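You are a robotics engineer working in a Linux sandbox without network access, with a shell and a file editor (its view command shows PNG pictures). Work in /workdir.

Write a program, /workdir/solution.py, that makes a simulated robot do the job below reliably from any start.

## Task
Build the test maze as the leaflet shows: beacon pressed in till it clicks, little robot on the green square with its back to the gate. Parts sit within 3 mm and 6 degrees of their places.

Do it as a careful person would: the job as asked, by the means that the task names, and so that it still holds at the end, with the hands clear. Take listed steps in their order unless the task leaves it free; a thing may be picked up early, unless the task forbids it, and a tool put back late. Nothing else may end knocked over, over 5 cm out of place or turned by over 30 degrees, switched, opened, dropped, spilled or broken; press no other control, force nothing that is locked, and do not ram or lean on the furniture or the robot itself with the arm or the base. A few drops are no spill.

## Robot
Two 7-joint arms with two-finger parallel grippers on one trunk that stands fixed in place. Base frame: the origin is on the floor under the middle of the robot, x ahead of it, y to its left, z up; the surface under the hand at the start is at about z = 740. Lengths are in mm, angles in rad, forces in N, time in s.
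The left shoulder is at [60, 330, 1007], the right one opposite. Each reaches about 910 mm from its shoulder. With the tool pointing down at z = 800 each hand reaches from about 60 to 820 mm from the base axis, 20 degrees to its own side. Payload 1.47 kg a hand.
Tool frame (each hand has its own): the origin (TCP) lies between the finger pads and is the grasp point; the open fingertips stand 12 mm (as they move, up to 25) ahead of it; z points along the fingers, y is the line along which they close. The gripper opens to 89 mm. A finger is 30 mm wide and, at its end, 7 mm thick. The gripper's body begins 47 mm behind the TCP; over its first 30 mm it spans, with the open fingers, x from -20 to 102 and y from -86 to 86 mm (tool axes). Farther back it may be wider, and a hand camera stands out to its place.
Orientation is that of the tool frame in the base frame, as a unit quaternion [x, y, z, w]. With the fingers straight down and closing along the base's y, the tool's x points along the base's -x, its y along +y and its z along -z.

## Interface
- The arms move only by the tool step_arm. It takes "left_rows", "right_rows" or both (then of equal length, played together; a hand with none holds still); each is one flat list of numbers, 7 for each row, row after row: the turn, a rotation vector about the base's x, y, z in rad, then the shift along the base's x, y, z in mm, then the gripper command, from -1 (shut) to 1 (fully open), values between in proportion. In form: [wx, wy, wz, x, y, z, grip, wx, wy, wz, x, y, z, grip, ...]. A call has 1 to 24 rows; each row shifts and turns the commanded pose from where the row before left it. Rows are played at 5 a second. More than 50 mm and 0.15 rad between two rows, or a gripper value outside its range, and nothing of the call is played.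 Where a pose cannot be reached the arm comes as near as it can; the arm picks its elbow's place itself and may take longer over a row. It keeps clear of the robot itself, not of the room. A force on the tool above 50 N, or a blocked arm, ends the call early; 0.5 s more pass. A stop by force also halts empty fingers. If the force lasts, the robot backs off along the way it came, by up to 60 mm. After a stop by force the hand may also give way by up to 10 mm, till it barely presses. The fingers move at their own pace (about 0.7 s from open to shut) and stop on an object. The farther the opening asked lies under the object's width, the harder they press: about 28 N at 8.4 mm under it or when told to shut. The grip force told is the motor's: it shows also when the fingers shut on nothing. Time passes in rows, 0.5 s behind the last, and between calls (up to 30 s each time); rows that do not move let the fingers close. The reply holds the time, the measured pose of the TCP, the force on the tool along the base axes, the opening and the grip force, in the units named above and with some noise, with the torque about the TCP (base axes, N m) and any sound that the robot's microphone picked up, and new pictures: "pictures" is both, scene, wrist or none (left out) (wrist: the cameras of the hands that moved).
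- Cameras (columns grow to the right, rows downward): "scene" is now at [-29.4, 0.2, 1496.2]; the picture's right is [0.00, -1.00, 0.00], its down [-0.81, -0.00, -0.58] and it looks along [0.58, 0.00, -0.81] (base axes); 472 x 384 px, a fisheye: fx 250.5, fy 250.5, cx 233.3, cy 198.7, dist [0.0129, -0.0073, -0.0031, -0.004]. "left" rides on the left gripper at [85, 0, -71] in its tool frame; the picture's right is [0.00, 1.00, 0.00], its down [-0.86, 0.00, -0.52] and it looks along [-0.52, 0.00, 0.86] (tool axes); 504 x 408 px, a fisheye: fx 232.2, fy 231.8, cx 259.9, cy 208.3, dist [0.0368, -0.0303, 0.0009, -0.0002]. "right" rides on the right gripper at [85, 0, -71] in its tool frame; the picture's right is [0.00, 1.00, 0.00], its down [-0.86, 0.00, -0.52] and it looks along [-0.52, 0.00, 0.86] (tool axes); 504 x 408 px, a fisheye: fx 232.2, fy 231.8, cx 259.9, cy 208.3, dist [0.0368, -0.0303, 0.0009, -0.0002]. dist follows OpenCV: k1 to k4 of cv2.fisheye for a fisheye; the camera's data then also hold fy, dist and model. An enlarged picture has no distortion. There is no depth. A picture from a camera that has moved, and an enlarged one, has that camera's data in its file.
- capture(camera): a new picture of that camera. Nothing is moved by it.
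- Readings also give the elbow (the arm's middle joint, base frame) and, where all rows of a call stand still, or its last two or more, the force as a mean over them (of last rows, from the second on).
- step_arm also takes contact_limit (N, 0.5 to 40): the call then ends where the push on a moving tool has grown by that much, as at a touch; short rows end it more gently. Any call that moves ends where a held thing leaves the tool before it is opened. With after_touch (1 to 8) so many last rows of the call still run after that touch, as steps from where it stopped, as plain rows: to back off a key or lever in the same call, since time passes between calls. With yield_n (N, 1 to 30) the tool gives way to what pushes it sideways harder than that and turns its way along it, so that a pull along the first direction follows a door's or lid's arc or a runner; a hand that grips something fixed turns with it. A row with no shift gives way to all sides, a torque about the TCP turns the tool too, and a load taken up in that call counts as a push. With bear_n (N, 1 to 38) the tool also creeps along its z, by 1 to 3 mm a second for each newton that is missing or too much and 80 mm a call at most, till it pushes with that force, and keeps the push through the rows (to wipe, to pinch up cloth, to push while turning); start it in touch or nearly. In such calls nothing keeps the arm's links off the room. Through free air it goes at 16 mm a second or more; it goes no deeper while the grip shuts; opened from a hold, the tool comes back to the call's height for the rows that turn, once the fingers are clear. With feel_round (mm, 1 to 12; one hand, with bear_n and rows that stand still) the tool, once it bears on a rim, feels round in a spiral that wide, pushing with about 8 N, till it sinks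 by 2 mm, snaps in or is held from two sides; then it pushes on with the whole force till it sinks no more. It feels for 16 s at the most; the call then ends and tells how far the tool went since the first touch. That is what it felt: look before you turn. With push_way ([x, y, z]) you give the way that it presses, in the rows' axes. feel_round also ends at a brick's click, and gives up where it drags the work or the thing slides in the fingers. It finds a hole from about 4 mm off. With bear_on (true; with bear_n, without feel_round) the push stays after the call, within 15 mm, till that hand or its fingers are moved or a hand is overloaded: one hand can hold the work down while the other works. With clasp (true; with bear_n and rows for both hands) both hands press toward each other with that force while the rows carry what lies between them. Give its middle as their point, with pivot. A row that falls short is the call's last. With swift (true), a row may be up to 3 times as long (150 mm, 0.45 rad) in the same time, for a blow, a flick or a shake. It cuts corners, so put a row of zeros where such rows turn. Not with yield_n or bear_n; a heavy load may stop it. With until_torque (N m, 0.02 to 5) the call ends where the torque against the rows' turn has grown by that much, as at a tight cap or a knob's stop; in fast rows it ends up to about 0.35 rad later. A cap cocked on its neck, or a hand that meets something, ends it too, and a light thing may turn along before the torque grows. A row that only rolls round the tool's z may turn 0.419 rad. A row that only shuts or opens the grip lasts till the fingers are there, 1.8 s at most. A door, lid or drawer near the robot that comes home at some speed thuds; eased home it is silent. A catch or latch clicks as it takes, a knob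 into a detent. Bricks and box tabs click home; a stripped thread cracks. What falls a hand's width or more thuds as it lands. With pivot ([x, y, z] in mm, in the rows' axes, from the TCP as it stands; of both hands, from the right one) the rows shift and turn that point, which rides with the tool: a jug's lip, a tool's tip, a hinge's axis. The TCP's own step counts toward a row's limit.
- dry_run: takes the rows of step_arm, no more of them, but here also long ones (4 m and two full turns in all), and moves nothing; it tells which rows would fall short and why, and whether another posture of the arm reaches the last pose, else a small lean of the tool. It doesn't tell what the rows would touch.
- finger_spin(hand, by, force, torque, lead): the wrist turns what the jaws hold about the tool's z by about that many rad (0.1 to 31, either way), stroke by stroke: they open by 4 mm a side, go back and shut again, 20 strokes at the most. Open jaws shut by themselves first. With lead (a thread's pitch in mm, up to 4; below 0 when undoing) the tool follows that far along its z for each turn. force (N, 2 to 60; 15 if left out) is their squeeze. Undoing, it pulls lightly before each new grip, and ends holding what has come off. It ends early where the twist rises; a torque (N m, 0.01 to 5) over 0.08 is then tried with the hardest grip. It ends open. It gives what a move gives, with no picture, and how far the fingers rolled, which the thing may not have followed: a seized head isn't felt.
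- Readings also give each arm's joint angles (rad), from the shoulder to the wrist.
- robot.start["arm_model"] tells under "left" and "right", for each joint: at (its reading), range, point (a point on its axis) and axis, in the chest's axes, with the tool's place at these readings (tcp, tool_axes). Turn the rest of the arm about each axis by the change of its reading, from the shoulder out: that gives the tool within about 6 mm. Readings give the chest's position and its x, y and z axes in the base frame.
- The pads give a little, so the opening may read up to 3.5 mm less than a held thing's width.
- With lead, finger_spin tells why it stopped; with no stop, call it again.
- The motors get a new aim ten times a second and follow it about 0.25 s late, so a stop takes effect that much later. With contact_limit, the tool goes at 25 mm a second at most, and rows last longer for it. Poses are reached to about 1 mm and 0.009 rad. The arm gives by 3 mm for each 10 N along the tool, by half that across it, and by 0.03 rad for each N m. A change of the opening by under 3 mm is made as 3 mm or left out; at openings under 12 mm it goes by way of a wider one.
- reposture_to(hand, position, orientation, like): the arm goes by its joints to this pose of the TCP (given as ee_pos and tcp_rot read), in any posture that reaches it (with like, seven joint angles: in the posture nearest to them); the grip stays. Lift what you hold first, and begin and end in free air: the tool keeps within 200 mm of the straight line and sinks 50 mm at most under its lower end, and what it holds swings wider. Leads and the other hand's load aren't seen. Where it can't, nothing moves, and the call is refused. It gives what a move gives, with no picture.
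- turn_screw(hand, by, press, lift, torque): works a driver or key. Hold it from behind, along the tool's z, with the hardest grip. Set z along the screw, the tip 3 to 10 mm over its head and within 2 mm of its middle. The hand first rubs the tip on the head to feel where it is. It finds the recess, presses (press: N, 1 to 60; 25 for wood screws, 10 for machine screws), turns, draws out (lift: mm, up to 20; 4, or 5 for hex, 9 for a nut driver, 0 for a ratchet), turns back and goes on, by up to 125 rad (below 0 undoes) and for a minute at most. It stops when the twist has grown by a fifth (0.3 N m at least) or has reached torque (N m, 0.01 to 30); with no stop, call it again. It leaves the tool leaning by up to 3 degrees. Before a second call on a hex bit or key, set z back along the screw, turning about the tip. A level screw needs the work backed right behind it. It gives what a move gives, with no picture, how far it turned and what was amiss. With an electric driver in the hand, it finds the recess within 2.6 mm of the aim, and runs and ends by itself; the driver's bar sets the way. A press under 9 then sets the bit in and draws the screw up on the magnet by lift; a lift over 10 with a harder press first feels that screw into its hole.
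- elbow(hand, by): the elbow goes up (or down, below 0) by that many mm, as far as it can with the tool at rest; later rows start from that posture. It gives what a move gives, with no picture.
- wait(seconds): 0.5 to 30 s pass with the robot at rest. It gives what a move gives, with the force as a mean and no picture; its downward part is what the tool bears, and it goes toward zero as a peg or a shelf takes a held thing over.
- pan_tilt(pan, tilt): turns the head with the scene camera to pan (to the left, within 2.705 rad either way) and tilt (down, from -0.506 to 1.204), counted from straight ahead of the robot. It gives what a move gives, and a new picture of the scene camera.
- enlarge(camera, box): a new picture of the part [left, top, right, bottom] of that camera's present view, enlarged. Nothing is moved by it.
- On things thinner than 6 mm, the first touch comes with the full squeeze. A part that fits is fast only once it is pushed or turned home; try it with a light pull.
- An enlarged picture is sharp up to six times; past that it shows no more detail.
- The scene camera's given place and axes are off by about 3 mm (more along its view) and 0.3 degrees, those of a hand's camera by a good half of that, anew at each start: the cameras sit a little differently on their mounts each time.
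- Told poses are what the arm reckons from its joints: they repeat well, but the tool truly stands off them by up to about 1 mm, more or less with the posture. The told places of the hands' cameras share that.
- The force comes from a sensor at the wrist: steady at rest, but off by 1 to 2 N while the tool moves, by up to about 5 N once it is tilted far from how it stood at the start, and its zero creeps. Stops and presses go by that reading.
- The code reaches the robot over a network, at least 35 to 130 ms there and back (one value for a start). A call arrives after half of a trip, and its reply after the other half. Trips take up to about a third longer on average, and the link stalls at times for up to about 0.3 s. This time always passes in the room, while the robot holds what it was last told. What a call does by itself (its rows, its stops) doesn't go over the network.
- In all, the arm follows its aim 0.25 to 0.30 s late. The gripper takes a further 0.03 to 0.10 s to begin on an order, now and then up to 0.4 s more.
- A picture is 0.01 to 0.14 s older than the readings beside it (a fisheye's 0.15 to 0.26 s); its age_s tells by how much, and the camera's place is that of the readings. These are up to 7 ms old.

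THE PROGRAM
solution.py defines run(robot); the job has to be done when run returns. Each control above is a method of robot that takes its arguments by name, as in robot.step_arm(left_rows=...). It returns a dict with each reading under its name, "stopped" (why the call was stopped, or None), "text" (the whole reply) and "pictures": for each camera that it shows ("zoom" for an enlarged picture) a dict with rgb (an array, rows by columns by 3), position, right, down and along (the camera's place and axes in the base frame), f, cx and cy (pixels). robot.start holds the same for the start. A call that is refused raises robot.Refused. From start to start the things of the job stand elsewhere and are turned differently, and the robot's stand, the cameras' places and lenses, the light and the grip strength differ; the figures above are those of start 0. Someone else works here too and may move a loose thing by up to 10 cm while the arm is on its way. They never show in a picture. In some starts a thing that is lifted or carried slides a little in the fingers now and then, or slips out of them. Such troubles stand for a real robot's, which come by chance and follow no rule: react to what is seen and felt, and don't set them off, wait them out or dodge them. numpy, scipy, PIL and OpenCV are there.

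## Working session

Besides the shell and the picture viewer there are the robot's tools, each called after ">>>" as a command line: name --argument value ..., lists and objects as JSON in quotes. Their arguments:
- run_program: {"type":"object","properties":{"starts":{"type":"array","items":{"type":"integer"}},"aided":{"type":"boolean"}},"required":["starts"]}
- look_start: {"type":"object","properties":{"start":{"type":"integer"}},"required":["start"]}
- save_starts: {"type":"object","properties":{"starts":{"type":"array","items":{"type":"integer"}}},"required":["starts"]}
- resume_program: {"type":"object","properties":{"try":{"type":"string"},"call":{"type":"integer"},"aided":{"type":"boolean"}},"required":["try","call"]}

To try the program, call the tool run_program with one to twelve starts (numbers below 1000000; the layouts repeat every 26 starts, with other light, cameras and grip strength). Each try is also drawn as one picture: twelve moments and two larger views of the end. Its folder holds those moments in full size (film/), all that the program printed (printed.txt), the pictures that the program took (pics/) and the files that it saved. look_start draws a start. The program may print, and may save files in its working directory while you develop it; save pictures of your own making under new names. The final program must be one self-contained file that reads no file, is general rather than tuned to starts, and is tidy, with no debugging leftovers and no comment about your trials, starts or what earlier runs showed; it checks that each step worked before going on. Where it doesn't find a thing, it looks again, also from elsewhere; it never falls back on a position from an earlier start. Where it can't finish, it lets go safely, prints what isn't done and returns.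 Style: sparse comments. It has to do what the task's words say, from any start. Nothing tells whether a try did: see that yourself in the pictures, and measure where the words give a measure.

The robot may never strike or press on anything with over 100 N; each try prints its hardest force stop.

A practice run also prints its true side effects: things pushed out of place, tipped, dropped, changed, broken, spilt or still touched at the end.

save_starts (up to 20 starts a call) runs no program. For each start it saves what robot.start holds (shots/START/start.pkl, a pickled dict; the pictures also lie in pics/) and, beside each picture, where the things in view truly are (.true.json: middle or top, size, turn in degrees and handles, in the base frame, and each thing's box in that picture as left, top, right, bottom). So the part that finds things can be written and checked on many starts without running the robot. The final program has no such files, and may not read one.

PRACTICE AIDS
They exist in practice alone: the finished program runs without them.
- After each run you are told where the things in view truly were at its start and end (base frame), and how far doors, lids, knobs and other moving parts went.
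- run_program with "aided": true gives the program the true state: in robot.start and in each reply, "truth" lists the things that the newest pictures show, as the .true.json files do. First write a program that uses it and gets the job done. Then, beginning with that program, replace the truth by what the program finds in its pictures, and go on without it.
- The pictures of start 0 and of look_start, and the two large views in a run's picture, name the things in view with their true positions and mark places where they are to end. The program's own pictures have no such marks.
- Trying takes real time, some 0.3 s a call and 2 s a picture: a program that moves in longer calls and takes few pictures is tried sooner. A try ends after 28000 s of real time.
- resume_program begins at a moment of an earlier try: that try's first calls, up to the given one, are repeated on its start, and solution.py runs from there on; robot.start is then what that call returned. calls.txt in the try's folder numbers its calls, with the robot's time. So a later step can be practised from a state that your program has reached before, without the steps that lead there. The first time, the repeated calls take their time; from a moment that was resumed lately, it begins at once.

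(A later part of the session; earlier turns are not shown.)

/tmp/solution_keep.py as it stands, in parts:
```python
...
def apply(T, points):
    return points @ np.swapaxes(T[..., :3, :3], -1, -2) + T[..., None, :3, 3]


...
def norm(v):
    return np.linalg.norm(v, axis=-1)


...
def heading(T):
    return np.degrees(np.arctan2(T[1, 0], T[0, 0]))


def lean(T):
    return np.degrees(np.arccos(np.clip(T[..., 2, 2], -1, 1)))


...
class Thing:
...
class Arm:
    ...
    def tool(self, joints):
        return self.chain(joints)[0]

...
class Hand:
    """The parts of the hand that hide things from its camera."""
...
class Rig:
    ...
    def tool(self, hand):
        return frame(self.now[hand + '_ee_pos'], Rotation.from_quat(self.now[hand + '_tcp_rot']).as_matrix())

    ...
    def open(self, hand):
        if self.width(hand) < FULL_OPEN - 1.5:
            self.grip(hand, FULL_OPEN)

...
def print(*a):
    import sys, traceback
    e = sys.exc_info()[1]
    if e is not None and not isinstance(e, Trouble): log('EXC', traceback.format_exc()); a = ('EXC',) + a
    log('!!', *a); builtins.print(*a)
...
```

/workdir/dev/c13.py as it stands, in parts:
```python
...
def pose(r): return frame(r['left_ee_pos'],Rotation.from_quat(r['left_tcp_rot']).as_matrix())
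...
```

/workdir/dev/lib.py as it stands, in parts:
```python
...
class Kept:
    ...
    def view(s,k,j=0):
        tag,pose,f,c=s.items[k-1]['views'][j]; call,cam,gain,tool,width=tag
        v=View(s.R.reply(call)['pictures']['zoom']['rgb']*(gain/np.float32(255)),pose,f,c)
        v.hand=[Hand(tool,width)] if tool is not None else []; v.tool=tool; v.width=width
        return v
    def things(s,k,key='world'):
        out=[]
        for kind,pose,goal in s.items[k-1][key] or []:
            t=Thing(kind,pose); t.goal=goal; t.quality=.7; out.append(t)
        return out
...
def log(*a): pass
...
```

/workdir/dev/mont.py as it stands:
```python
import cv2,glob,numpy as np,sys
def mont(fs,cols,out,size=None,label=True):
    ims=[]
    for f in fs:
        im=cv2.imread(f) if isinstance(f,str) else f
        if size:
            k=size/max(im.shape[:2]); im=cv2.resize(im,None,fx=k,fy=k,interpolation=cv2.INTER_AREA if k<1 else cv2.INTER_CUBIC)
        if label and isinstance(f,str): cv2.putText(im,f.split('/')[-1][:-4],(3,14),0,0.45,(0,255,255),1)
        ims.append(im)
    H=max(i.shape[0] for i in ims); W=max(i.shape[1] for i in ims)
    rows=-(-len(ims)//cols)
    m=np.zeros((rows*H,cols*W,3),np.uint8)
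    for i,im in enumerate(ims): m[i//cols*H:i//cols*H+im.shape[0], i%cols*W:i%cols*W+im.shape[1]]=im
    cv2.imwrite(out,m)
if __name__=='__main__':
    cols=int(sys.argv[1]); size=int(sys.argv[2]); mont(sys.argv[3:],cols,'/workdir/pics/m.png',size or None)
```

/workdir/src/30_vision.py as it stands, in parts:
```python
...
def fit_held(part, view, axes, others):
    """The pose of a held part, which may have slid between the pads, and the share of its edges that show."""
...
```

View /workdir/pics/m.png

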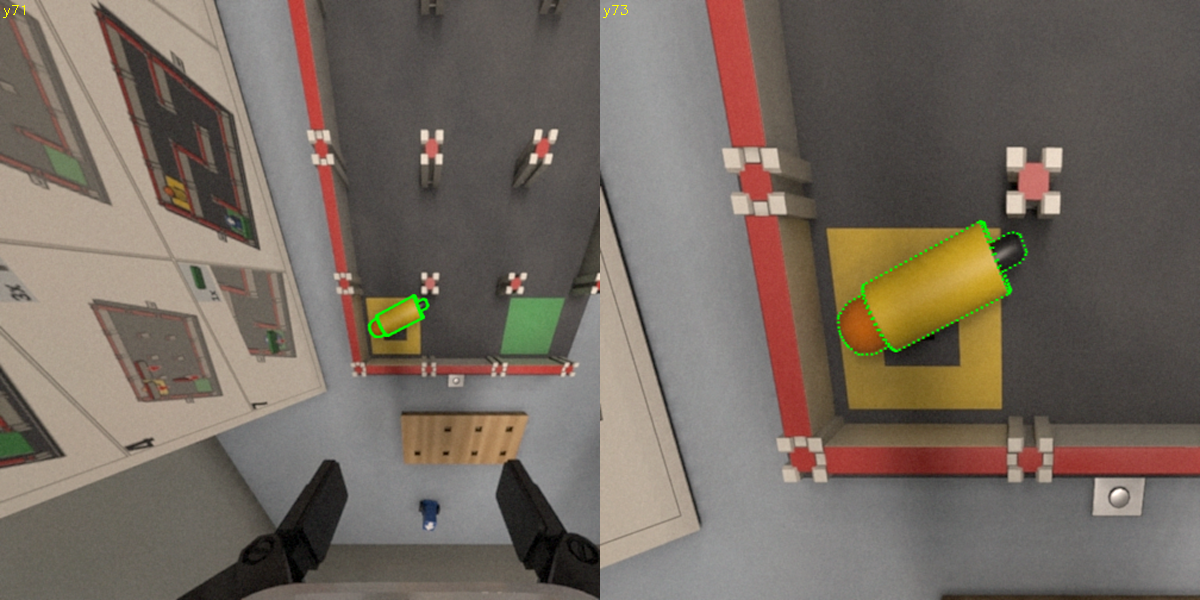

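```bash
cd /workdir && for s in 105 113; do echo == $s; grep -n -B48 'does not go in' runs/037_start$s/debug.txt | grep -v '  fits\|  board' | cut -c1-170; done
```

```text
== 105
547-  load [-3.67 -0.05  1.47] [ 0.01 -4.33 -0.04] 0.83
548-   [k186 load c567]
550-   [k187 aim c567]
551- aim [0.03 0.81 1.65] [-4.38 -0.03 -0.11]
553-  load [0.05 0.05 0.03] [-0.    0.07  0.01] 0.92
554-   [k188 load c570]
556-   [k189 aim c570]
557- aim [ 0.08 -0.11  0.05] [ 0.14  0.02 -0.01]
559-  load [ 0.02  0.01 -0.  ] [-0.    0.04  0.01] 0.92
560-   [k190 load c573]
561- dip -1.5 -1 [-0.15  1.43 -4.48] 0.13759662895052444 [-0.4  0.4  0.2]
562- seat 8 [ 0.23  1.59 29.77] [-0.2  0.6  1.5] True
563- seat 13 [ 0.24  1.72 29.37] [-0.8  0.2  1.6] True
565-  load [-0.01 -0.05 -0.02] [-0.02  0.13  0.04] 0.90
566-   [k191 load c578]
568-   [k192 aim c578]
569- aim [-0.53 -2.56  0.48] [ 0.72 -0.03  0.11]
571-  load [ 3.72  0.09 -1.56] [-0.19  4.33 -0.06] 0.84
572-   [k193 load c581]
574-   [k194 aim c581]
575- aim [-0.05 -0.69 -1.91] [ 4.39 -0.24  0.1 ]
576-  descend False [-0.25 -2.21 -0.19]
578-  load [-3.99  0.06  1.61] [-0.02 -4.6   0.08] 0.81
579-   [k195 load c586]
581-   [k196 aim c586]
582- aim [0.45 1.86 2.  ] [-5.45  0.06 -0.32]
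584-  load [ 0.04 -0.03  0.01] [ 0.02  0.05 -0.04] 0.90
585-   [k197 load c589]
587-   [k198 aim c589]
588- aim [-0.11 -0.11 -0.14] [ 0.26 -0.04  0.02]
590-  load [0.06 0.01 0.03] [ 0.    0.06 -0.01] 0.92
591-   [k199 load c592]
592- dip 0 -1 [-0.17 -0.22 -5.42] 0.6471020662793009 [-0.2  0.   0.3]
593- seat 8 [ 0.3  -0.21 30.28] [-0.7  0.1  1.2] True
594- seat 13 [-0.28 -0.57 29.77] [-0.1 -0.3  1.2] True
595:!! The gate does not go in.
== 113
303-  load [-0.04 -0.06 -0.04] [-0.01  0.01  0.  ] 0.84
304-   [k101 load c342]
306-   [k102 aim c342]
307- aim [0.25 0.35 0.23] [ 0.05 -0.06  0.09]
309-  load [-1.45 -0.02  0.26] [-0.02 -1.15 -0.01] 0.77
310-   [k103 load c346]
311- dip 0 1 [-0.05 -0.16 -4.18] 0.5102804437297707 [ 0.2 -0.3  1.1]
312- seat 8 [ 0.21  0.46 31.65] [ 0.3 -0.3  1.4] True
313- seat 13 [ 1.03  0.56 31.49] [ 0.1 -0.4  2.2] True
315-  load [0.   0.16 0.  ] [ 0.02  0.02 -0.01] 0.76
316-   [k104 load c351]
318-   [k105 aim c351]
319- aim [-1.01 -0.49  0.05] [ 0.08  0.45 -0.3 ]
321-  load [-0.02 -0.07 -0.03] [ 0.04  0.   -0.03] 0.72
322-   [k106 load c355]
323- dip 1.5 1 [-1.49  0.66 -4.14] 0.4945771914566911 [ 0.7 -0.4  3.1]
324- seat 8 [-1.55  0.77 31.94] [ 0.7 -0.3  2. ] True
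325- seat 13 [-1.36  1.01 31.87] [ 0.3 -0.2  1.6] True
327-  load [0.06 0.06 0.05] [-0.03 -0.01  0.04] 0.77
328-   [k107 load c360]
330-   [k108 aim c360]
331- aim [ 1.32 -1.59 -0.17] [0.51 0.12 0.39]
333-  load [-0.01 -0.12 -0.04] [-0. -0.  0.] 0.85
334-   [k109 load c363]
335- dip -1.5 1 [-1.16 -2.18 -4.52] 0.44973844123569795 [ 0.  -0.4  2.8]
336- seat 8 [-0.34 -1.59 31.3 ] [-0.3 -0.5  2.2] True
337- seat 13 [-0.1  -1.63 31.13] [-0.3 -0.5  2.2] True
339-  load [0.03 0.11 0.04] [ 0.06  0.01 -0.04] 0.76
340-   [k110 load c368]
342-   [k111 aim c368]
343- aim [ 0.25  1.74 -0.03] [-0.28  0.05 -0.24]
345-  load [-0.08 -0.13 -0.08] [ 0.03  0.01 -0.03] 0.90
346-   [k112 load c372]
347- dip 0 1 [ 0.03 -1.87 -3.74] 1.4642551046122778 [ 0.1 -0.4  2.9]
348- seat 8 [ 0.24 -0.69 32.38] [-0.5 -0.3  2.4] True
349- seat 13 [ 0.3  -0.47 32.21] [-0.2 -0.5  2.1] True
350:!! The wall does not go in.
```

```bash
cd /workdir && grep -n -B110 'does not go in' runs/037_start105/debug.txt | grep -v '  fits\|  board' | cut -c1-170 | head -55; grep -n -A70 'does not go in' runs/037_start105/debug.txt | grep -v '  fits\|  board\|\[k' | cut -c1-170; cd runs/037_start105;  python3 ../../dev/mont.py 3 600 k186_load.jpg k188_load.jpg k190_load.jpg k193_load.jpg k199_load.jpg ../037_start113/k101_load.jpg ../037_start113/k103_load.jpg ../037_start113/k109_load.jpg ../037_start113/k112_load.jpg
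```

```text
485-  carried None 1.321620154363603 [-0.44 -0.    0.44 -0.    0.01  0.01 -0.02]
486-   [k165 inspect c515]
488-  load [0.02 0.08 0.04] [-0.22 -0.57  0.05] 0.69
489-   [k166 load c516]
490-  descend False [ 0.54  0.01 -0.02]
492-  load [-0.13 -0.03 -0.  ] [-0.02 -0.45  0.04] 0.78
493-   [k167 load c519]
494-  descend True [0.14 0.23 5.4 ]
495-  release 5.0 84.0
496-   [k169 inspect c526]
497-MOVE gate at [351, -300, 757] 0 [('left', 10, 0, 5.3)] 800.0
498-   [k171 inspect c531]
499-  seen [-0.15 -0.79  0.07] [-0.02 -0.05 -0.19] 0.85
500-  descend False [-0.26 -0.02 -0.27]
501-   [k173 inspect c534]
502-  seen [ 0.17 -0.59  0.18] [-0.   -0.03 -0.25] 0.88
503-  descend False [-0.3  -0.21  0.12]
504-  grip 9.9 [-0.5  0.2 -0.2]
505-  carried None 0.5881891583576078 [-0.08  0.    0.08 -0.   -0.01 -0.    0.  ]
507-  load [ 0.11 -0.    0.05] [-0.05 -0.29  0.04] 0.86
508-   [k174 load c544]
510-   [k175 aim c544]
511- aim [  0.18  -3.29 -40.84] [-0.48 -0.15 -0.08]
512-  descend False [-0.05 -0.2  -0.12]
514-  load [ 0.01 -0.02 -0.07] [ 0.   -0.09  0.04] 0.79
515-   [k176 load c548]
517-   [k177 aim c548]
518- aim [-0.07  0.18 -0.15] [-0.12 -0.04 -0.01]
520-  load [-4.82  0.01  3.88] [ 0.03 -7.53 -0.09] 0.85
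521-   [k178 load c551]
522- dip 0 -1 [-0.18  2.66 -9.7 ] 7.305367051336951 [-0.3 -2.5  0.3]
524-  load [-1.16  0.01  0.68] [ 0.01 -0.36 -0.  ] 0.86
525-   [k179 load c554]
527-   [k180 aim c554]
528- aim [ 0.22  2.02 -0.52] [-7.91  0.08 -0.03]
529-  descend False [-0.28 -0.41 -0.34]
531-  load [-0.2  -0.02 -0.1 ] [ 0.   -0.13  0.02] 0.93
532-   [k181 load c558]
534-   [k182 aim c558]
535- aim [-0.1  -0.5   0.15] [ 0.07 -0.03  0.01]
537-  load [ 3.41 -0.   -1.32] [-0.01  3.73  0.04] 0.85
538-   [k183 load c561]
539- dip 1.5 -1 [ 0.17 -4.01 -1.95] 3.5908795709523447 [-0.4 -0.2 -0.2]
541-  load [0.03 0.05 0.04] [-0.03  0.09 -0.04] 0.91
542-   [k184 load c564]
544-   [k185 aim c564]
545- aim [-0.08  1.37  1.42] [3.87 0.   0.07]
547-  load [-3.67 -0.05  1.47] [ 0.01 -4.33 -0.04] 0.83
548-   [k186 load c567]
550-   [k187 aim c567]
551- aim [0.03 0.81 1.65] [-4.38 -0.03 -0.11]
553-  load [0.05 0.05 0.03] [-0.    0.07  0.01] 0.92
554-   [k188 load c570]
556-   [k189 aim c570]
557- aim [ 0.08 -0.11  0.05] [ 0.14  0.02 -0.01]
595:!! The gate does not go in.
596-  carried None 0.7763026332984913 [ 0.02 -0.   -0.02  0.    0.02 -0.   -0.  ]
599-  load [-5.03  0.01  3.02] [ 0.02 -7.16 -0.01] 0.80
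601-  descend False [-0.23 -0.34 -0.61]
603-  load [ 5.26 -0.04 -1.38] [-0.03  7.09 -0.05] 0.82
605-  descend True [-0.22  0.01  5.46]
606-  release 5.0 20.0
609- placed post [ 0.34 -0.28  0.28] 0.5 0.6 0.77 0.77 all 0.78 rival 0.46
610- placed post [-0.22  0.14  0.38] 0.4 0.4 0.82 0.80 all 0.75 rival 0.43
611- placed post [-0.23  0.07  0.69] 0.7 1.0 0.78 0.77 all 0.76 rival 0.60
612- placed post [ 0.48 -0.15  0.49] 0.6 0.7 0.77 0.76 all 0.74 rival 0.39
613- placed post [ 0.04 -0.37  0.29] 0.4 0.3 0.61 0.62 all 0.74 rival 0.35
614- placed post [0.13 0.34 0.54] 0.7 0.2 0.82 0.82 all 0.80 rival 0.48
615- placed beacon [-0.2  -0.25  0.29] 0.5 0.3 0.81 0.80 all 0.81 rival 0.59
616- placed wall [-0.05  0.2   0.32] 0.3 0.7 0.55 0.55 all 0.88 rival 0.51
617- placed wall [-0.22  0.49 -0.28] 0.6 0.8 0.93 0.94 all 0.95 rival 0.79
618- placed wall [-0.16  0.43  0.92] 1.0 0.6 0.69 0.68 all 0.88 rival 0.72
619- placed wall [ 0.52 -0.35  0.66] 0.8 0.7 0.89 0.90 all 0.95 rival 0.91
620- placed wall [ 0.13 -0.95  0.68] 0.7 2.2 0.72 0.69 all 0.88 rival 0.80
621- placed wall [-0.14 -0.24  0.81] 0.8 1.2 0.60 0.59 all 0.89 rival 0.66
622- placed robot [-12.86   1.26  -1.4 ] 2.0 0.3 0.70 0.71 all 0.61 rival 0.47
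624-MOVE gate at [350, -300, 757] 0 [('left', 10, 0, 5.2)] 911.3
626-  seen [-0.15 -0.14 -0.04] [0.   0.01 0.17] 0.88
627-  descend False [-0.11 -0.01 -0.29]
629-  seen [ 0.01 -0.11  0.03] [0.02 0.04 0.07] 0.89
630-  descend False [-0.31  0.08 -0.46]
631-  grip 9.9 [-0.3 -0.1 -0.3]
632-  carried None 0.4485818509619889 [-0.13  0.    0.13  0.   -0.01 -0.    0.01]
634-  load [-0.05 -0.04 -0.08] [ 0.02 -0.16 -0.  ] 0.81
638- aim [  0.33  -0.26 -41.1 ] [-0.37 -0.11 -0.1 ]
639-  descend False [-0.12 -0.18 -0.11]
641-  load [ 0.02 -0.04 -0.03] [0.04 0.06 0.03] 0.79
645- aim [-0.11 -0.23  0.07] [-0.04  0.06  0.04]
647-  load [-0.07 -0.01 -0.06] [ 0.05 -0.1   0.01] 0.81
649- dip 0 -1 [ 0.25 -0.08 -4.45] 0.17364502817182811 [-0.8  0.3  0. ]
650- seat 8 [ 0.32  0.19 -0.15] [-1.   0.4  1.2] True
651-  release 1.3 12.9
654- placed gate [-0.31  0.37 -0.8 ] 0.9 0.6 0.94 0.94 all 0.94 rival 0.90
656- placed post [ 0.29 -0.25  0.18] 0.4 0.5 0.77 0.77 all 0.78 rival 0.47
657- placed post [-0.14  0.19  0.37] 0.4 0.5 0.84 0.84 all 0.74 rival 0.41
658- placed post [-0.25  0.11  0.71] 0.8 0.9 0.78 0.78 all 0.73 rival 0.60
659- placed post [ 0.24 -0.24  0.68] 0.7 0.4 0.76 0.75 all 0.72 rival 0.43
660- placed post [ 0.08 -0.47  0.31] 0.5 0.4 0.64 0.63 all 0.74 rival 0.35
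661- placed post [0.27 0.25 0.41] 0.5 0.2 0.83 0.83 all 0.79 rival 0.48
662- placed beacon [-0.19 -0.27  0.3 ] 0.5 0.2 0.82 0.82 all 0.80 rival 0.61
663- placed wall [-0.11  0.    0.45] 0.5 0.4 0.56 0.58 all 0.87 rival 0.47
664- placed wall [-0.27  0.43 -0.17] 0.6 0.7 0.92 0.92 all 0.96 rival 0.80
665- placed wall [-0.13  0.44  1.02] 1.1 0.6 0.69 0.69 all 0.88 rival 0.72
```

View /workdir/pics/m.png

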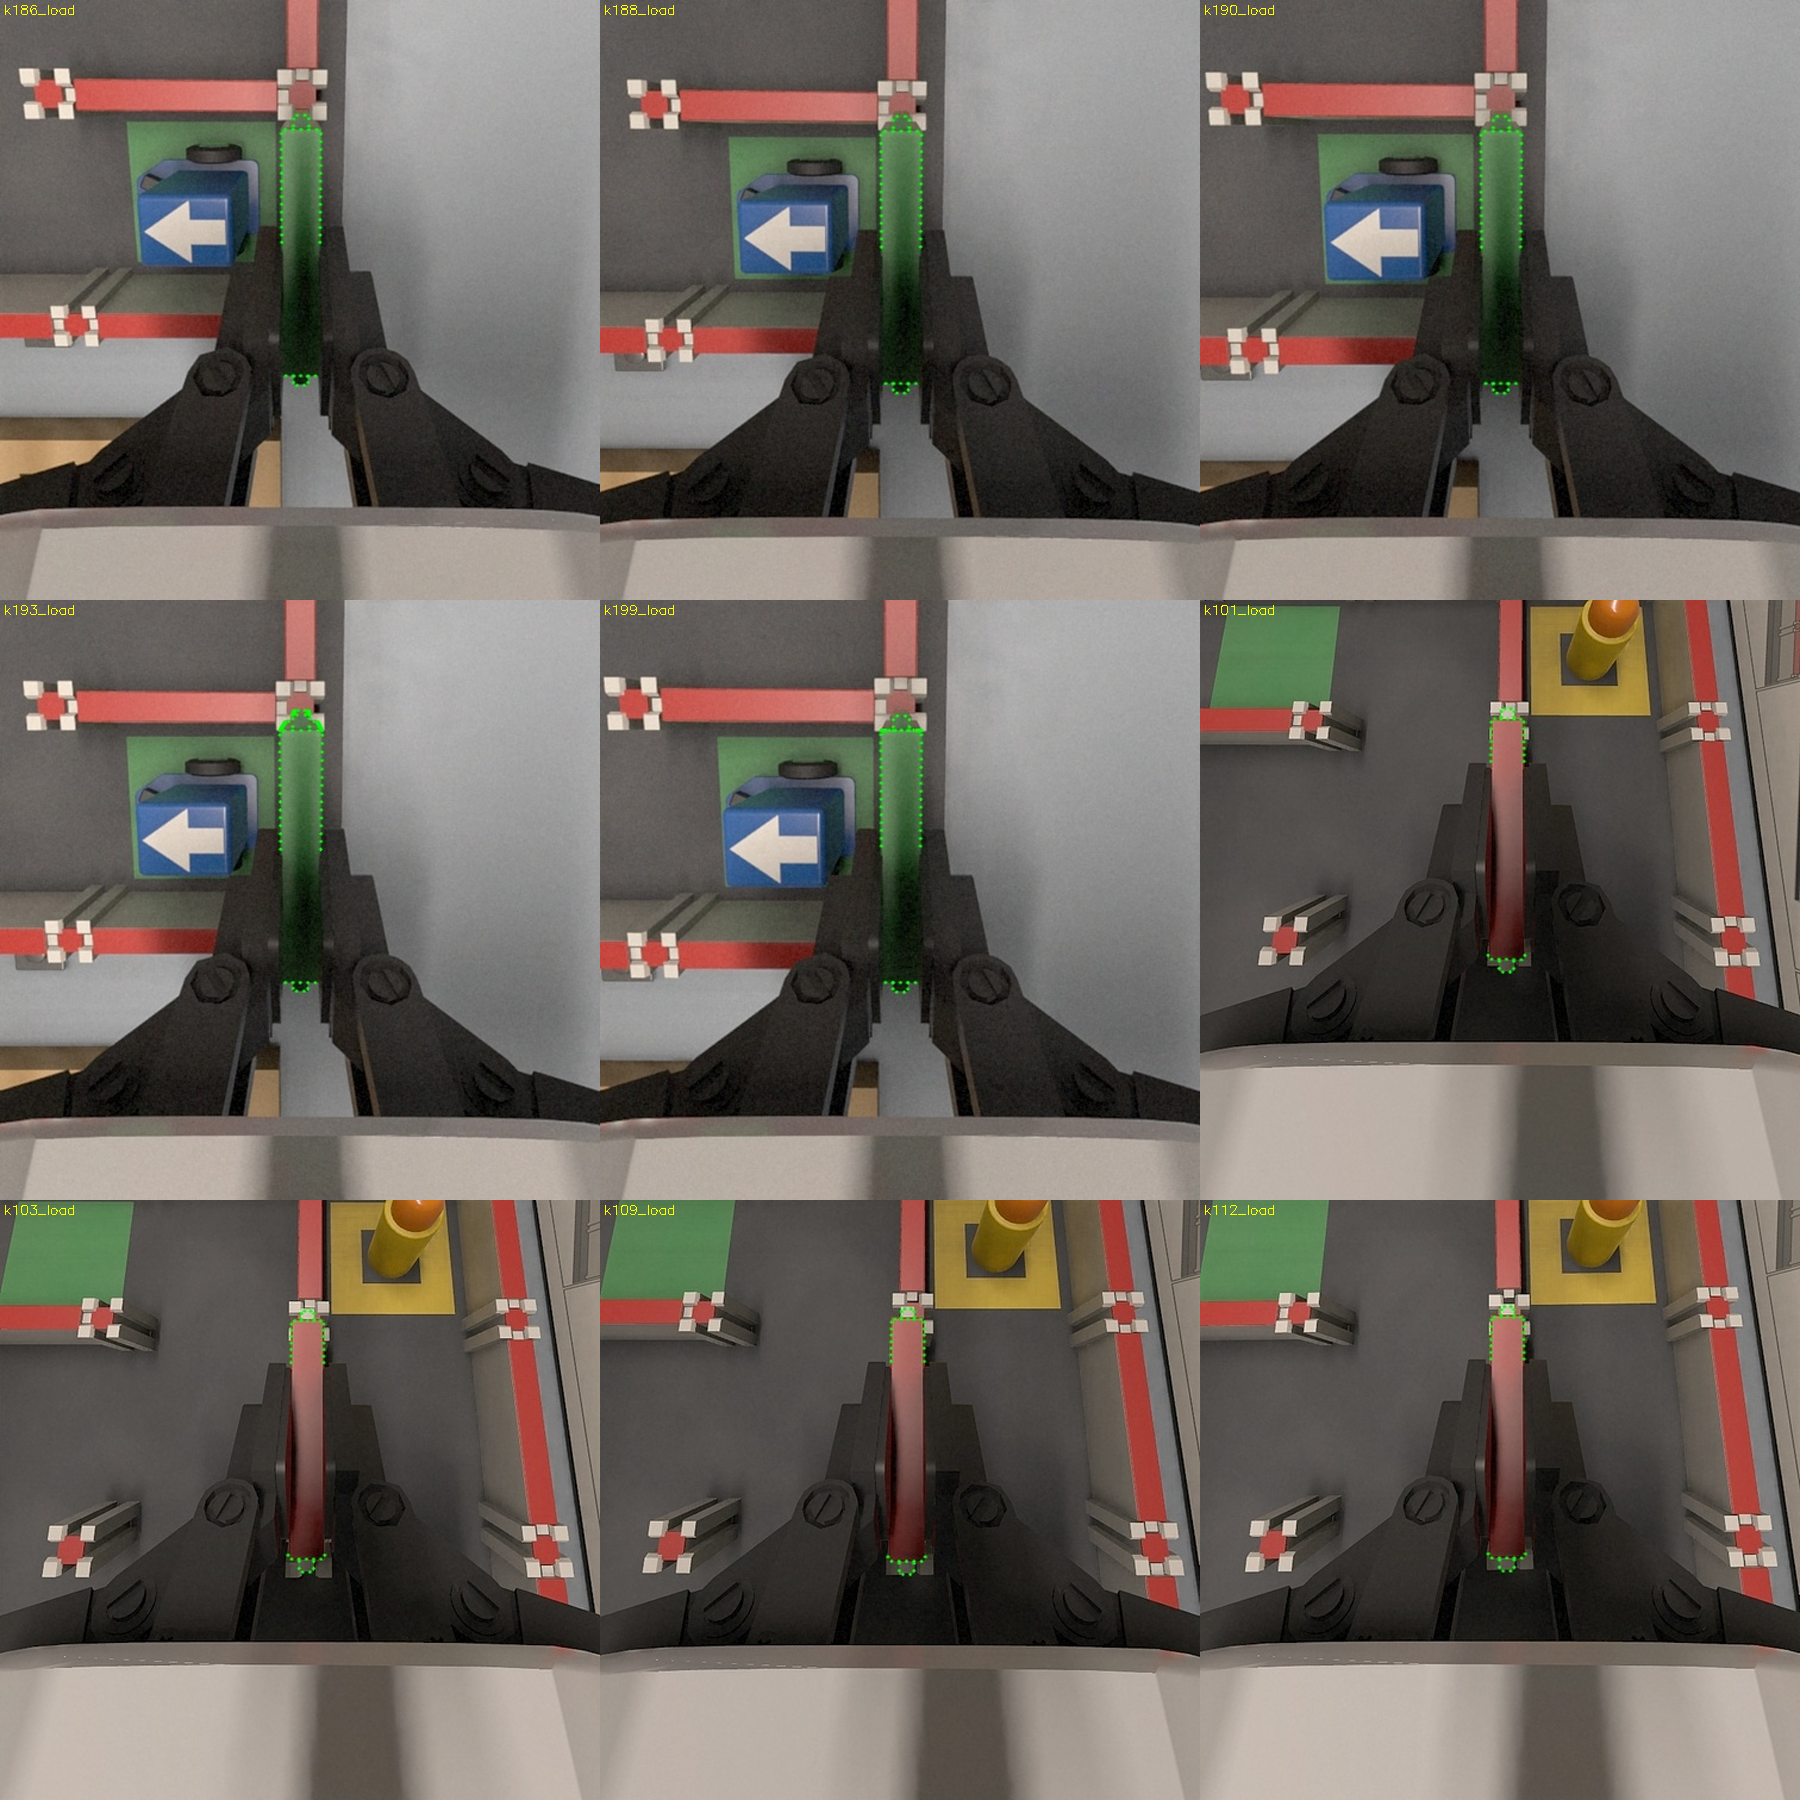

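```bash
cd /workdir && export OMP_NUM_THREADS=1 && cat > dev/y2.py <<'EOF'
exec(open('/workdir/dev/lib.py').read())
for run,ks,names in (('037_start113',(99,101,103,104,106,109,112),('maze wall','maze post')),('037_start105',(176,178,179,181,183,184,186,188,190,191,193,195,197,199),('green gate','little robot'))):
    K=Kept(run)
    for k in ks:
        it=K.items[k-1]
        if it['name']!='load': continue
        r=K.R.log[it['call']][2]; t=K.things(k,'extra')[0]
        print(k,'est',t.middle,'lean %.1f'%lean(t.pose),'up',t.pose[:3,2],'head %.1f'%heading(t.pose),'board',K.things(k)[0].pose[:3,3])
        for q in r.get('truth',[]):
            if q['name'] in names and norm((np.array(q['centre'])-t.middle)[:2])<55: print('     ',{a:b for a,b in q.items() if a not in('box','size')})
EOF
python3 dev/y2.py; grep -A1 '  fits' runs/037_start105/debug.txt | tail -60 | grep -v '^--' | cut -c1-150
```

```text
99 est [657.06  -6.92 853.12] lean 3.5 up [0.   0.06 1.  ] head 90.0 board [615.1  -51.25 753.83]
      {'name': 'maze post', 'centre': [658.0, 34.0, 768.0], 'yaw': -180.0, 'tilt': 0, 'foot_top_z': [745.0, 791.0]}
      {'name': 'maze post', 'centre': [658.0, -50.0, 768.0], 'yaw': -90.0, 'tilt': 0, 'foot_top_z': [745.0, 791.0]}
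      {'name': 'maze wall', 'centre': [657.0, -6.0, 854.0], 'yaw': -90.0, 'tilt': 0, 'foot_top_z': [836.0, 873.0]}
101 est [657.64  -8.13 812.78] lean 0.1 up [-0. -0.  1.] head 90.1 board [615.5  -50.26 754.2 ]
      {'name': 'maze post', 'centre': [658.0, 34.0, 768.0], 'yaw': -180.0, 'tilt': 0, 'foot_top_z': [745.0, 791.0]}
      {'name': 'maze post', 'centre': [658.0, -50.0, 768.0], 'yaw': -90.0, 'tilt': 0, 'foot_top_z': [745.0, 791.0]}
      {'name': 'maze wall', 'centre': [658.0, -8.0, 814.0], 'yaw': -90.0, 'tilt': 4, 'foot_top_z': [794.0, 834.0]}
103 est [657.68  -8.   804.17] lean 0.5 up [-0.    0.01  1.  ] head 89.9 board [615.79 -49.96 754.31]
      {'name': 'maze post', 'centre': [658.0, 33.0, 768.0], 'yaw': -180.0, 'tilt': 2, 'foot_top_z': [745.0, 791.0]}
      {'name': 'maze post', 'centre': [658.0, -50.0, 768.0], 'yaw': -90.0, 'tilt': 0, 'foot_top_z': [745.0, 791.0]}
      {'name': 'maze wall', 'centre': [658.0, -7.0, 807.0], 'yaw': -90.0, 'tilt': 4, 'foot_top_z': [786.0, 827.0]}
104 est [657.75  -7.7  812.67] lean 0.5 up [-0.    0.01  1.  ] head 90.1 board [615.79 -49.96 754.31]
      {'name': 'maze post', 'centre': [658.0, 34.0, 768.0], 'yaw': 180.0, 'tilt': 0, 'foot_top_z': [745.0, 791.0]}
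      {'name': 'maze post', 'centre': [658.0, -50.0, 768.0], 'yaw': -90.0, 'tilt': 0, 'foot_top_z': [745.0, 791.0]}
      {'name': 'maze wall', 'centre': [658.0, -7.0, 815.0], 'yaw': -90.0, 'tilt': 4, 'foot_top_z': [794.0, 836.0]}
106 est [656.26  -7.05 804.27] lean 0.5 up [0.   0.01 1.  ] head 89.6 board [615.59 -49.75 754.45]
      {'name': 'maze post', 'centre': [658.0, 34.0, 768.0], 'yaw': 180.0, 'tilt': 1, 'foot_top_z': [745.0, 791.0]}
      {'name': 'maze post', 'centre': [658.0, -50.0, 768.0], 'yaw': -90.0, 'tilt': 0, 'foot_top_z': [745.0, 791.0]}
      {'name': 'maze wall', 'centre': [656.0, -6.0, 807.0], 'yaw': -90.0, 'tilt': 4, 'foot_top_z': [786.0, 827.0]}
109 est [656.56 -10.1  803.76] lean 0.4 up [0.01 0.   1.  ] head 90.0 board [615.54 -49.92 754.33]
      {'name': 'maze post', 'centre': [658.0, 34.0, 768.0], 'yaw': 180.0, 'tilt': 1, 'foot_top_z': [745.0, 791.0]}
      {'name': 'maze post', 'centre': [658.0, -50.0, 768.0], 'yaw': -89.0, 'tilt': 1, 'foot_top_z': [745.0, 791.0]}
      {'name': 'maze wall', 'centre': [657.0, -9.0, 806.0], 'yaw': -90.0, 'tilt': 5, 'foot_top_z': [785.0, 827.0]}
112 est [658.05  -9.45 804.48] lean 1.5 up [0.01 0.02 1.  ] head 89.5 board [615.77 -49.97 754.25]
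      {'name': 'maze post', 'centre': [658.0, 33.0, 768.0], 'yaw': -180.0, 'tilt': 3, 'foot_top_z': [745.0, 792.0]}
      {'name': 'maze post', 'centre': [658.0, -50.0, 768.0], 'yaw': -89.0, 'tilt': 0, 'foot_top_z': [745.0, 791.0]}
      {'name': 'maze wall', 'centre': [658.0, -8.0, 807.0], 'yaw': -91.0, 'tilt': 4, 'foot_top_z': [787.0, 827.0]}
176 est [489.99 125.13 813.39] lean 0.1 up [-0.  0.  1.] head -90.3 board [616.05  -0.65 754.48]
      {'name': 'green gate', 'centre': [490.0, 125.0, 815.0], 'yaw': 90.0, 'tilt': 0, 'foot_top_z': [797.0, 833.0]}
      {'name': 'little robot', 'centre': [533.0, 126.0, 781.0], 'yaw': -90.0, 'tilt': 0, 'foot_top_z': [755.0, 807.0]}
178 est [489.92 125.9  798.55] lean 7.3 up [ 0.   -0.13  0.99] head -90.1 board [615.95  -0.65 754.66]
      {'name': 'green gate', 'centre': [490.0, 125.0, 801.0], 'yaw': 90.0, 'tilt': 4, 'foot_top_z': [781.0, 821.0]}
      {'name': 'little robot', 'centre': [533.0, 126.0, 781.0], 'yaw': -90.0, 'tilt': 0, 'foot_top_z': [755.0, 807.0]}
179 est [489.98 127.75 812.01] lean 7.9 up [ 0.   -0.14  0.99] head -89.9 board [615.95  -0.65 754.66]
      {'name': 'green gate', 'centre': [490.0, 126.0, 815.0], 'yaw': 90.0, 'tilt': 4, 'foot_top_z': [795.0, 836.0]}
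      {'name': 'little robot', 'centre': [533.0, 126.0, 781.0], 'yaw': -90.0, 'tilt': 0, 'foot_top_z': [755.0, 807.0]}
181 est [489.93 125.39 813.04] lean 0.0 up [ 0. -0.  1.] head -90.0 board [616.21  -0.39 754.53]
      {'name': 'green gate', 'centre': [490.0, 124.0, 817.0], 'yaw': 90.0, 'tilt': 4, 'foot_top_z': [796.0, 837.0]}
      {'name': 'little robot', 'centre': [533.0, 126.0, 781.0], 'yaw': -90.0, 'tilt': 0, 'foot_top_z': [755.0, 807.0]}
183 est [490.31 122.4  806.54] lean 3.6 up [0.   0.06 1.  ] head -90.0 board [616.13  -0.65 754.35]
      {'name': 'green gate', 'centre': [490.0, 123.0, 808.0], 'yaw': 90.0, 'tilt': 4, 'foot_top_z': [787.0, 828.0]}
      {'name': 'little robot', 'centre': [533.0, 126.0, 781.0], 'yaw': -90.0, 'tilt': 0, 'foot_top_z': [755.0, 807.0]}
184 est [489.88 122.58 813.12] lean 3.7 up [0.   0.06 1.  ] head -89.9 board [616.13  -0.65 754.35]
      {'name': 'green gate', 'centre': [490.0, 123.0, 814.0], 'yaw': 90.0, 'tilt': 4, 'foot_top_z': [794.0, 835.0]}
      {'name': 'little robot', 'centre': [533.0, 126.0, 781.0], 'yaw': -90.0, 'tilt': 0, 'foot_top_z': [755.0, 807.0]}
186 est [490.42 126.79 810.65] lean 4.8 up [ 0.   -0.08  1.  ] head -89.9 board [616.15  -0.43 753.87]
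      {'name': 'green gate', 'centre': [490.0, 125.0, 814.0], 'yaw': 90.0, 'tilt': 0, 'foot_top_z': [796.0, 832.0]}
      {'name': 'little robot', 'centre': [533.0, 126.0, 781.0], 'yaw': -90.0, 'tilt': 0, 'foot_top_z': [755.0, 807.0]}
188 est [490.37 125.55 813.64] lean 0.2 up [0. 0. 1.] head -89.9 board [616.06  -0.33 754.2 ]
      {'name': 'green gate', 'centre': [490.0, 124.0, 817.0], 'yaw': 90.0, 'tilt': 5, 'foot_top_z': [796.0, 838.0]}
      {'name': 'little robot', 'centre': [533.0, 126.0, 781.0], 'yaw': -90.0, 'tilt': 0, 'foot_top_z': [755.0, 807.0]}
190 est [489.95 126.92 804.  ] lean 0.1 up [ 0. -0.  1.] head -90.0 board [615.97  -0.46 754.07]
      {'name': 'green gate', 'centre': [490.0, 126.0, 808.0], 'yaw': 90.0, 'tilt': 4, 'foot_top_z': [787.0, 828.0]}
      {'name': 'little robot', 'centre': [533.0, 126.0, 781.0], 'yaw': -90.0, 'tilt': 0, 'foot_top_z': [755.0, 807.0]}
191 est [490.03 126.62 813.89] lean 0.2 up [0. 0. 1.] head -90.2 board [615.97  -0.46 754.07]
      {'name': 'green gate', 'centre': [490.0, 126.0, 818.0], 'yaw': 90.0, 'tilt': 5, 'foot_top_z': [797.0, 839.0]}
      {'name': 'little robot', 'centre': [533.0, 126.0, 781.0], 'yaw': -90.0, 'tilt': 0, 'foot_top_z': [755.0, 807.0]}
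193 est [489.91 123.01 816.01] lean 3.9 up [0.01 0.07 1.  ] head -90.2 board [615.81  -0.69 754.21]
      {'name': 'green gate', 'centre': [490.0, 124.0, 817.0], 'yaw': 90.0, 'tilt': 4, 'foot_top_z': [796.0, 838.0]}
      {'name': 'little robot', 'centre': [533.0, 126.0, 781.0], 'yaw': -90.0, 'tilt': 0, 'foot_top_z': [755.0, 807.0]}
195 est [489.76 125.3  810.08] lean 5.9 up [-0.   -0.1   0.99] head -89.8 board [616.1   -0.66 753.88]
      {'name': 'green gate', 'centre': [490.0, 124.0, 814.0], 'yaw': 90.0, 'tilt': 1, 'foot_top_z': [795.0, 833.0]}
      {'name': 'little robot', 'centre': [533.0, 126.0, 781.0], 'yaw': -90.0, 'tilt': 0, 'foot_top_z': [755.0, 807.0]}
197 est [490.   124.86 813.08] lean 0.5 up [-0.   -0.01  1.  ] head -90.1 board [615.95  -0.81 754.57]
      {'name': 'green gate', 'centre': [490.0, 124.0, 817.0], 'yaw': 90.0, 'tilt': 4, 'foot_top_z': [797.0, 838.0]}
      {'name': 'little robot', 'centre': [533.0, 126.0, 781.0], 'yaw': -90.0, 'tilt': 0, 'foot_top_z': [755.0, 807.0]}
199 est [489.97 124.93 802.91] lean 0.6 up [ 0.   -0.01  1.  ] head -90.0 board [616.09  -0.57 753.98]
      {'name': 'green gate', 'centre': [490.0, 123.0, 807.0], 'yaw': 90.0, 'tilt': 4, 'foot_top_z': [786.0, 828.0]}
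      {'name': 'little robot', 'centre': [533.0, 126.0, 781.0], 'yaw': -90.0, 'tilt': 0, 'foot_top_z': [755.0, 807.0]}
  fits [(0.3, 0.86), (0.6, 0.74), (0.6, 0.72), (9.4, 0.35), (9.6, 0.74), (11.3, 0.68)]
  load [ 0.11 -0.    0.05] [-0.05 -0.29  0.04] 0.86
  fits [(0.1, 0.79), (0.4, 0.71), (6.8, 0.71), (0.6, 0.73), (0.3, 0.73), (9.4, 0.67)]
  load [ 0.01 -0.02 -0.07] [ 0.   -0.09  0.04] 0.79
  fits [(0.3, 0.47), (8.3, 0.78), (7.5, 0.71), (12.0, 0.65), (8.2, 0.75), (11.4, 0.85)]
  load [-4.82  0.01  3.88] [ 0.03 -7.53 -0.09] 0.85
  fits [(0.3, 0.63), (4.7, 0.78), (1.6, 0.72), (1.6, 0.86), (4.7, 0.78), (4.7, 0.84)]
  load [-1.16  0.01  0.68] [ 0.01 -0.36 -0.  ] 0.86
  fits [(0.3, 0.93), (0.4, 0.84), (3.5, 0.77), (6.0, 0.85), (12.8, 0.27), (3.4, 0.77)]
  load [-0.2  -0.02 -0.1 ] [ 0.   -0.13  0.02] 0.93
  fits [(0.1, 0.8), (2.6, 0.79), (0.7, 0.82), (6.3, 0.85), (6.3, 0.85), (10.8, 0.54)]
  load [ 3.41 -0.   -1.32] [-0.01  3.73  0.04] 0.85
  fits [(0.1, 0.91), (0.2, 0.83), (5.6, 0.82), (10.3, 0.76), (0.2, 0.85), (8.0, 0.81)]
  load [0.03 0.05 0.04] [-0.03  0.09 -0.04] 0.91
  fits [(0.2, 0.66), (11.7, 0.71), (7.0, 0.83), (9.3, 0.74), (6.6, 0.73), (4.2, 0.66)]
  load [-3.67 -0.05  1.47] [ 0.01 -4.33 -0.04] 0.83
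  fits [(0.1, 0.92), (6.5, 0.83), (1.1, 0.84), (0.4, 0.84), (6.8, 0.83), (5.2, 0.73)]
  load [0.05 0.05 0.03] [-0.    0.07  0.01] 0.92
  fits [(0.1, 0.92), (0.1, 0.88), (7.2, 0.62), (7.0, 0.62), (4.2, 0.82), (0.1, 0.84)]
  load [ 0.02  0.01 -0.  ] [-0.    0.04  0.01] 0.92
  fits [(0.1, 0.9), (0.3, 0.86), (7.5, 0.69), (3.1, 0.81), (0.4, 0.82), (7.6, 0.69)]
  load [-0.01 -0.05 -0.02] [-0.02  0.13  0.04] 0.90
  fits [(0.3, 0.82), (0.5, 0.82), (0.5, 0.78), (0.6, 0.82), (7.1, 0.84), (7.0, 0.83)]
  load [ 3.72  0.09 -1.56] [-0.19  4.33 -0.06] 0.84
  fits [(0.3, 0.68), (8.5, 0.75), (11.8, 0.57), (7.5, 0.81), (2.3, 0.8), (2.2, 0.81)]
  load [-3.99  0.06  1.61] [-0.02 -4.6   0.08] 0.81
  fits [(0.1, 0.9), (7.8, 0.84), (7.5, 0.84), (4.8, 0.66), (2.9, 0.77), (7.5, 0.84)]
  load [ 0.04 -0.03  0.01] [ 0.02  0.05 -0.04] 0.90
  fits [(0.1, 0.92), (7.6, 0.87), (7.4, 0.87), (7.8, 0.85), (5.7, 0.73), (0.1, 0.76)]
  load [0.06 0.01 0.03] [ 0.    0.06 -0.01] 0.92
  fits [(1.5, 0.7), (2.6, 0.79), (10.9, 0.8), (5.2, 0.64), (12.4, 0.77), (16.3, 0.75)]
  load [-5.03  0.01  3.02] [ 0.02 -7.16 -0.01] 0.80
  fits [(0.2, 0.8), (7.6, 0.79), (1.6, 0.79), (9.0, 0.81), (10.4, 0.82), (13.1, 0.8)]
  load [ 5.26 -0.04 -1.38] [-0.03  7.09 -0.05] 0.82
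  fits [(0.2, 0.81), (0.4, 0.72), (0.3, 0.74), (7.5, 0.69), (9.6, 0.69), (15.1, 0.62)]
  load [-0.05 -0.04 -0.08] [ 0.02 -0.16 -0.  ] 0.81
  fits [(0.1, 0.79), (17.1, 0.49), (0.5, 0.7), (0.1, 0.69), (0.6, 0.7), (8.4, 0.71)]
  load [ 0.02 -0.04 -0.03] [0.04 0.06 0.03] 0.79
  fits [(0.2, 0.81), (0.4, 0.73), (6.7, 0.66), (0.2, 0.73), (0.4, 0.73), (6.4, 0.72)]
  load [-0.07 -0.01 -0.06] [ 0.05 -0.1   0.01] 0.81
```

```bash
cd /workdir && export OMP_NUM_THREADS=1 && cat > dev/held.py <<'EOF'
exec(open('/workdir/dev/lib.py').read())
NAME={'wall':'maze wall','gate':'green gate','post':'maze post','beacon':'beacon','robot':'little robot'}
def cases(runs,kinds):
    for run in runs:
        K=Kept(run)
        for k,it in enumerate(K.items,1):
            if it['name']!='load': continue
            t=K.things(k,'extra')[0]
            if t.kind not in kinds: continue
            qs=[q for q in K.R.log[it['call']][2].get('truth',[]) if q['name']==NAME[t.kind] and norm(np.array(q['centre'])-t.middle)<15]
            if qs: yield K,k,t,qs[0]
def err(kind,pose,q):
    t=Thing(kind,pose); z=apply(pose,t.shape.corners)[:,2]
    return float(lean(pose)-q['tilt']), float(z.min()-q['foot_top_z'][0]+0.7), float(z.max()-q['foot_top_z'][1]+0.7), float(norm((t.middle-q['centre'])[:2]))
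if __name__=='__main__':
    runs=sys.argv[2:]; res={}
    for K,k,t,q in cases(runs,('wall','gate')):
        row=[err(t.kind,t.pose,q)]
        for extra in eval(sys.argv[1]):
            v=K.view(k); v.hand=[Hand(v.tool,v.width+extra)]
            p,s=fit_held(K.things(k,'before')[0],v,v.tool[:3,:3],K.things(k))
            row.append(err(t.kind,p,q)+(s,))
        bad=[abs(r[0])>1.8 or abs(r[1])>2 or abs(r[2])>2 for r in row]
        res.setdefault(t.kind,[]).append(bad)
        if any(bad): print(K.d[-12:],k,t.kind,q['tilt'],' | '.join(' '.join('%5.1f'%x for x in r[:4])+(' s%.2f'%r[4] if len(r)>4 else '') for r in row),flush=True)
    for kind,b in res.items(): print(kind,len(b),np.sum(b,0))
EOF
python3 dev/held.py '[2.5]' 037_start113 037_start105
```

```text
037_start113 99 wall 0   3.5  -2.2   0.8   0.9 |   4.0  -7.8  -4.3   1.5 s0.42
037_start113 101 wall 4  -3.9   1.4  -2.4   0.4 |  -3.9   1.4  -2.5   0.7 s0.69
037_start113 103 wall 4  -3.5   0.6  -3.8   1.0 |  -3.3   1.6  -2.6   0.8 s0.68
037_start113 104 wall 4  -3.5   1.1  -4.3   0.7 |  -3.5   1.1  -4.3   1.0 s0.66
037_start113 106 wall 4  -3.5   0.7  -3.7   1.1 |  -3.9  -5.1 -10.0   3.1 s0.72
037_start113 107 wall 4  -2.9   0.3  -3.5   1.2 |   0.4  -5.8  -5.7   2.4 s0.70
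037_start113 109 wall 5  -4.6   1.4  -4.5   1.2 |   0.1  -7.0  -7.1   3.8 s0.58
037_start113 110 wall 5  -4.5   1.6  -4.0   1.2 |  -4.6  -4.6 -10.4   3.4 s0.69
037_start113 112 wall 4  -2.5  -0.6  -3.0   1.5 |   2.8 -10.7  -6.9   4.8 s0.60
037_start113 115 wall 4  -2.8   1.8  -1.8   0.6 |  -3.1   0.6  -3.4   1.1 s0.72
037_start105 123 wall 0   0.7  -5.1  -4.3   1.1 |   5.2 -10.0  -4.1   4.3 s0.65
037_start105 125 wall 1  -0.8  -4.2  -5.0   2.4 |  10.3 -15.1  -3.6   6.4 s0.65
037_start105 127 wall 1  -0.8  -3.9  -4.7   2.6 |  -0.8  -3.9  -4.7   2.6 s0.62
037_start105 129 wall 1  -1.0  -4.2  -5.1   2.8 |   3.1  -7.9  -4.2   3.5 s0.68
037_start105 144 wall 2  -1.7  -0.4  -3.1   0.7 |  -0.9   3.1   1.4   2.1 s0.71
037_start105 146 wall 2  -2.0  -0.9  -2.8   0.4 |  -1.9  -0.9  -2.9   0.4 s0.74
037_start105 148 wall 2  -1.4  -0.7  -2.1   0.2 |  -1.4  -0.7  -2.1   0.2 s0.75
037_start105 178 gate 4   3.3  -3.9   0.4   0.9 |   4.4  -5.8  -0.3   2.0 s0.63
037_start105 179 gate 4   3.9  -4.7  -0.9   1.8 |   0.1  -0.4  -0.6   0.1 s0.64
037_start105 181 gate 4  -4.0  -0.3  -5.2   1.4 |  -4.0  -0.3  -5.2   1.4 s0.71
037_start105 183 gate 4  -0.4   0.2  -0.7   0.7 |  -3.6  -0.6  -5.1   0.8 s0.58
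037_start105 186 gate 0   4.8  -5.4   0.1   1.8 |   0.5  -0.3   0.3   0.5 s0.54
037_start105 188 gate 5  -4.8   0.3  -5.6   1.6 |  -0.8   0.6  -0.6   0.4 s0.64
037_start105 190 gate 4  -3.9  -0.3  -5.3   0.9 |  -3.8  -0.3  -5.2   0.9 s0.67
037_start105 191 gate 5  -4.8  -0.4  -6.4   0.6 |  -4.6  -0.7  -6.4   0.7 s0.64
037_start105 195 gate 1   4.9  -5.5  -0.9   1.3 |   0.1  -0.0  -0.7   0.7 s0.51
037_start105 197 gate 4  -3.5  -1.5  -5.9   0.9 |   0.0  -0.5  -0.9   0.7 s0.64
037_start105 199 gate 4  -3.4  -0.8  -6.0   1.9 |  -0.2   0.4  -1.3   0.4 s0.66
037_start105 202 gate 1   6.1  -7.2  -1.2   2.3 |  -0.5   1.0  -0.4   0.6 s0.67
037_start105 203 gate 8  -1.1   0.5  -1.7   0.4 |  -7.7   0.5  -9.2   1.8 s0.69
wall 48 [17 17]
gate 25 [11  6]
```

```bash
cd /workdir && python3 - <<'EOF'
import glob,re,collections
c=collections.Counter(); d2=collections.Counter()
for d in sorted(glob.glob('runs/0[23]*')):
    try: L=open(d+'/debug.txt').read().split('MOVE ')
    except: continue
    for m in L[1:]:
        kind=m.split()[0]; n=len(re.findall(r'^ dip ',m,re.M))
        if n: c[(n,'fail' if 'does not go in' in m else 'slip' if 'slipped' in m else 'ok')]+=1
        for e in re.findall(r'^!! (.*)',m,re.M):
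            if not e.startswith('real'): d2[(d[5:8]>='031',re.sub(r'\[.*\]','',e)[:60])]+=1
print(sorted(c.items()))
for k,v in sorted(d2.items()): print(k,v)
EOF
ls runs | cut -c1-3 | sort | uniq -c | tail -20
```

```text
[((1, 'ok'), 199), ((2, 'ok'), 4), ((3, 'ok'), 1), ((4, 'fail'), 5), ((4, 'ok'), 1)]
(False, 'A gate is not to be seen.') 1
(False, 'A pose is out of reach.') 6
(False, 'A post is not to be seen.') 1
(False, 'A robot is not to be seen.') 3
(False, 'A view is out of reach.') 7
(False, 'No way was found to bring a post.') 3
(False, 'No way was found to bring a robot.') 2
(False, 'Not in place: 1 x beacon, 3 x wall, 3 x wall, 1 x robot, 1 x') 1
(False, 'Not in place: 1 x robot, 1 x gate.') 1
(False, 'Not in place: 3 x wall, 1 x robot, 1 x gate.') 1
(False, 'Something is in the way of the wall.') 5
(False, 'The beacon cannot be pressed.') 2
(False, 'The beacon sits badly in the hand.') 1
(False, 'The beacon slipped out.') 1
(False, 'The beacon was not heard to click.') 5
(False, 'The gate slipped out.') 1
(False, 'The hand could not rise.') 9
(False, 'The post does not show well in the hand.') 1
(False, 'The post slipped out.') 10
(False, 'The robot slipped out.') 2
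(False, 'The wall does not go in.') 3
(False, 'The wall slipped out.') 5
(False, 'Traceback (most recent call last):') 2
(True, 'A beacon is not to be seen.') 4
(True, 'Not in place: 1 x beacon, 3 x wall, 3 x wall, 1 x robot, 1 x') 1
(True, 'The arm refuses the way.') 1
(True, 'The beacon slipped out.') 3
(True, 'The beacon was not heard to click.') 1
(True, 'The gate does not go in.') 1
(True, 'The gate slipped out.') 1
(True, 'The grasp of the post at  failed.') 1
(True, 'The post slipped out.') 3
(True, 'The wall does not go in.') 1
(True, 'The wall slipped out.') 6
      1 014
      1 015
      1 016
      1 017
      1 018
      3 019
      1 020
      1 021
      1 022
      1 023
      6 024
      7 025
      7 026
      6 031
      1 032
      1 033
      1 034
      1 035
      1 036
      9 037
```

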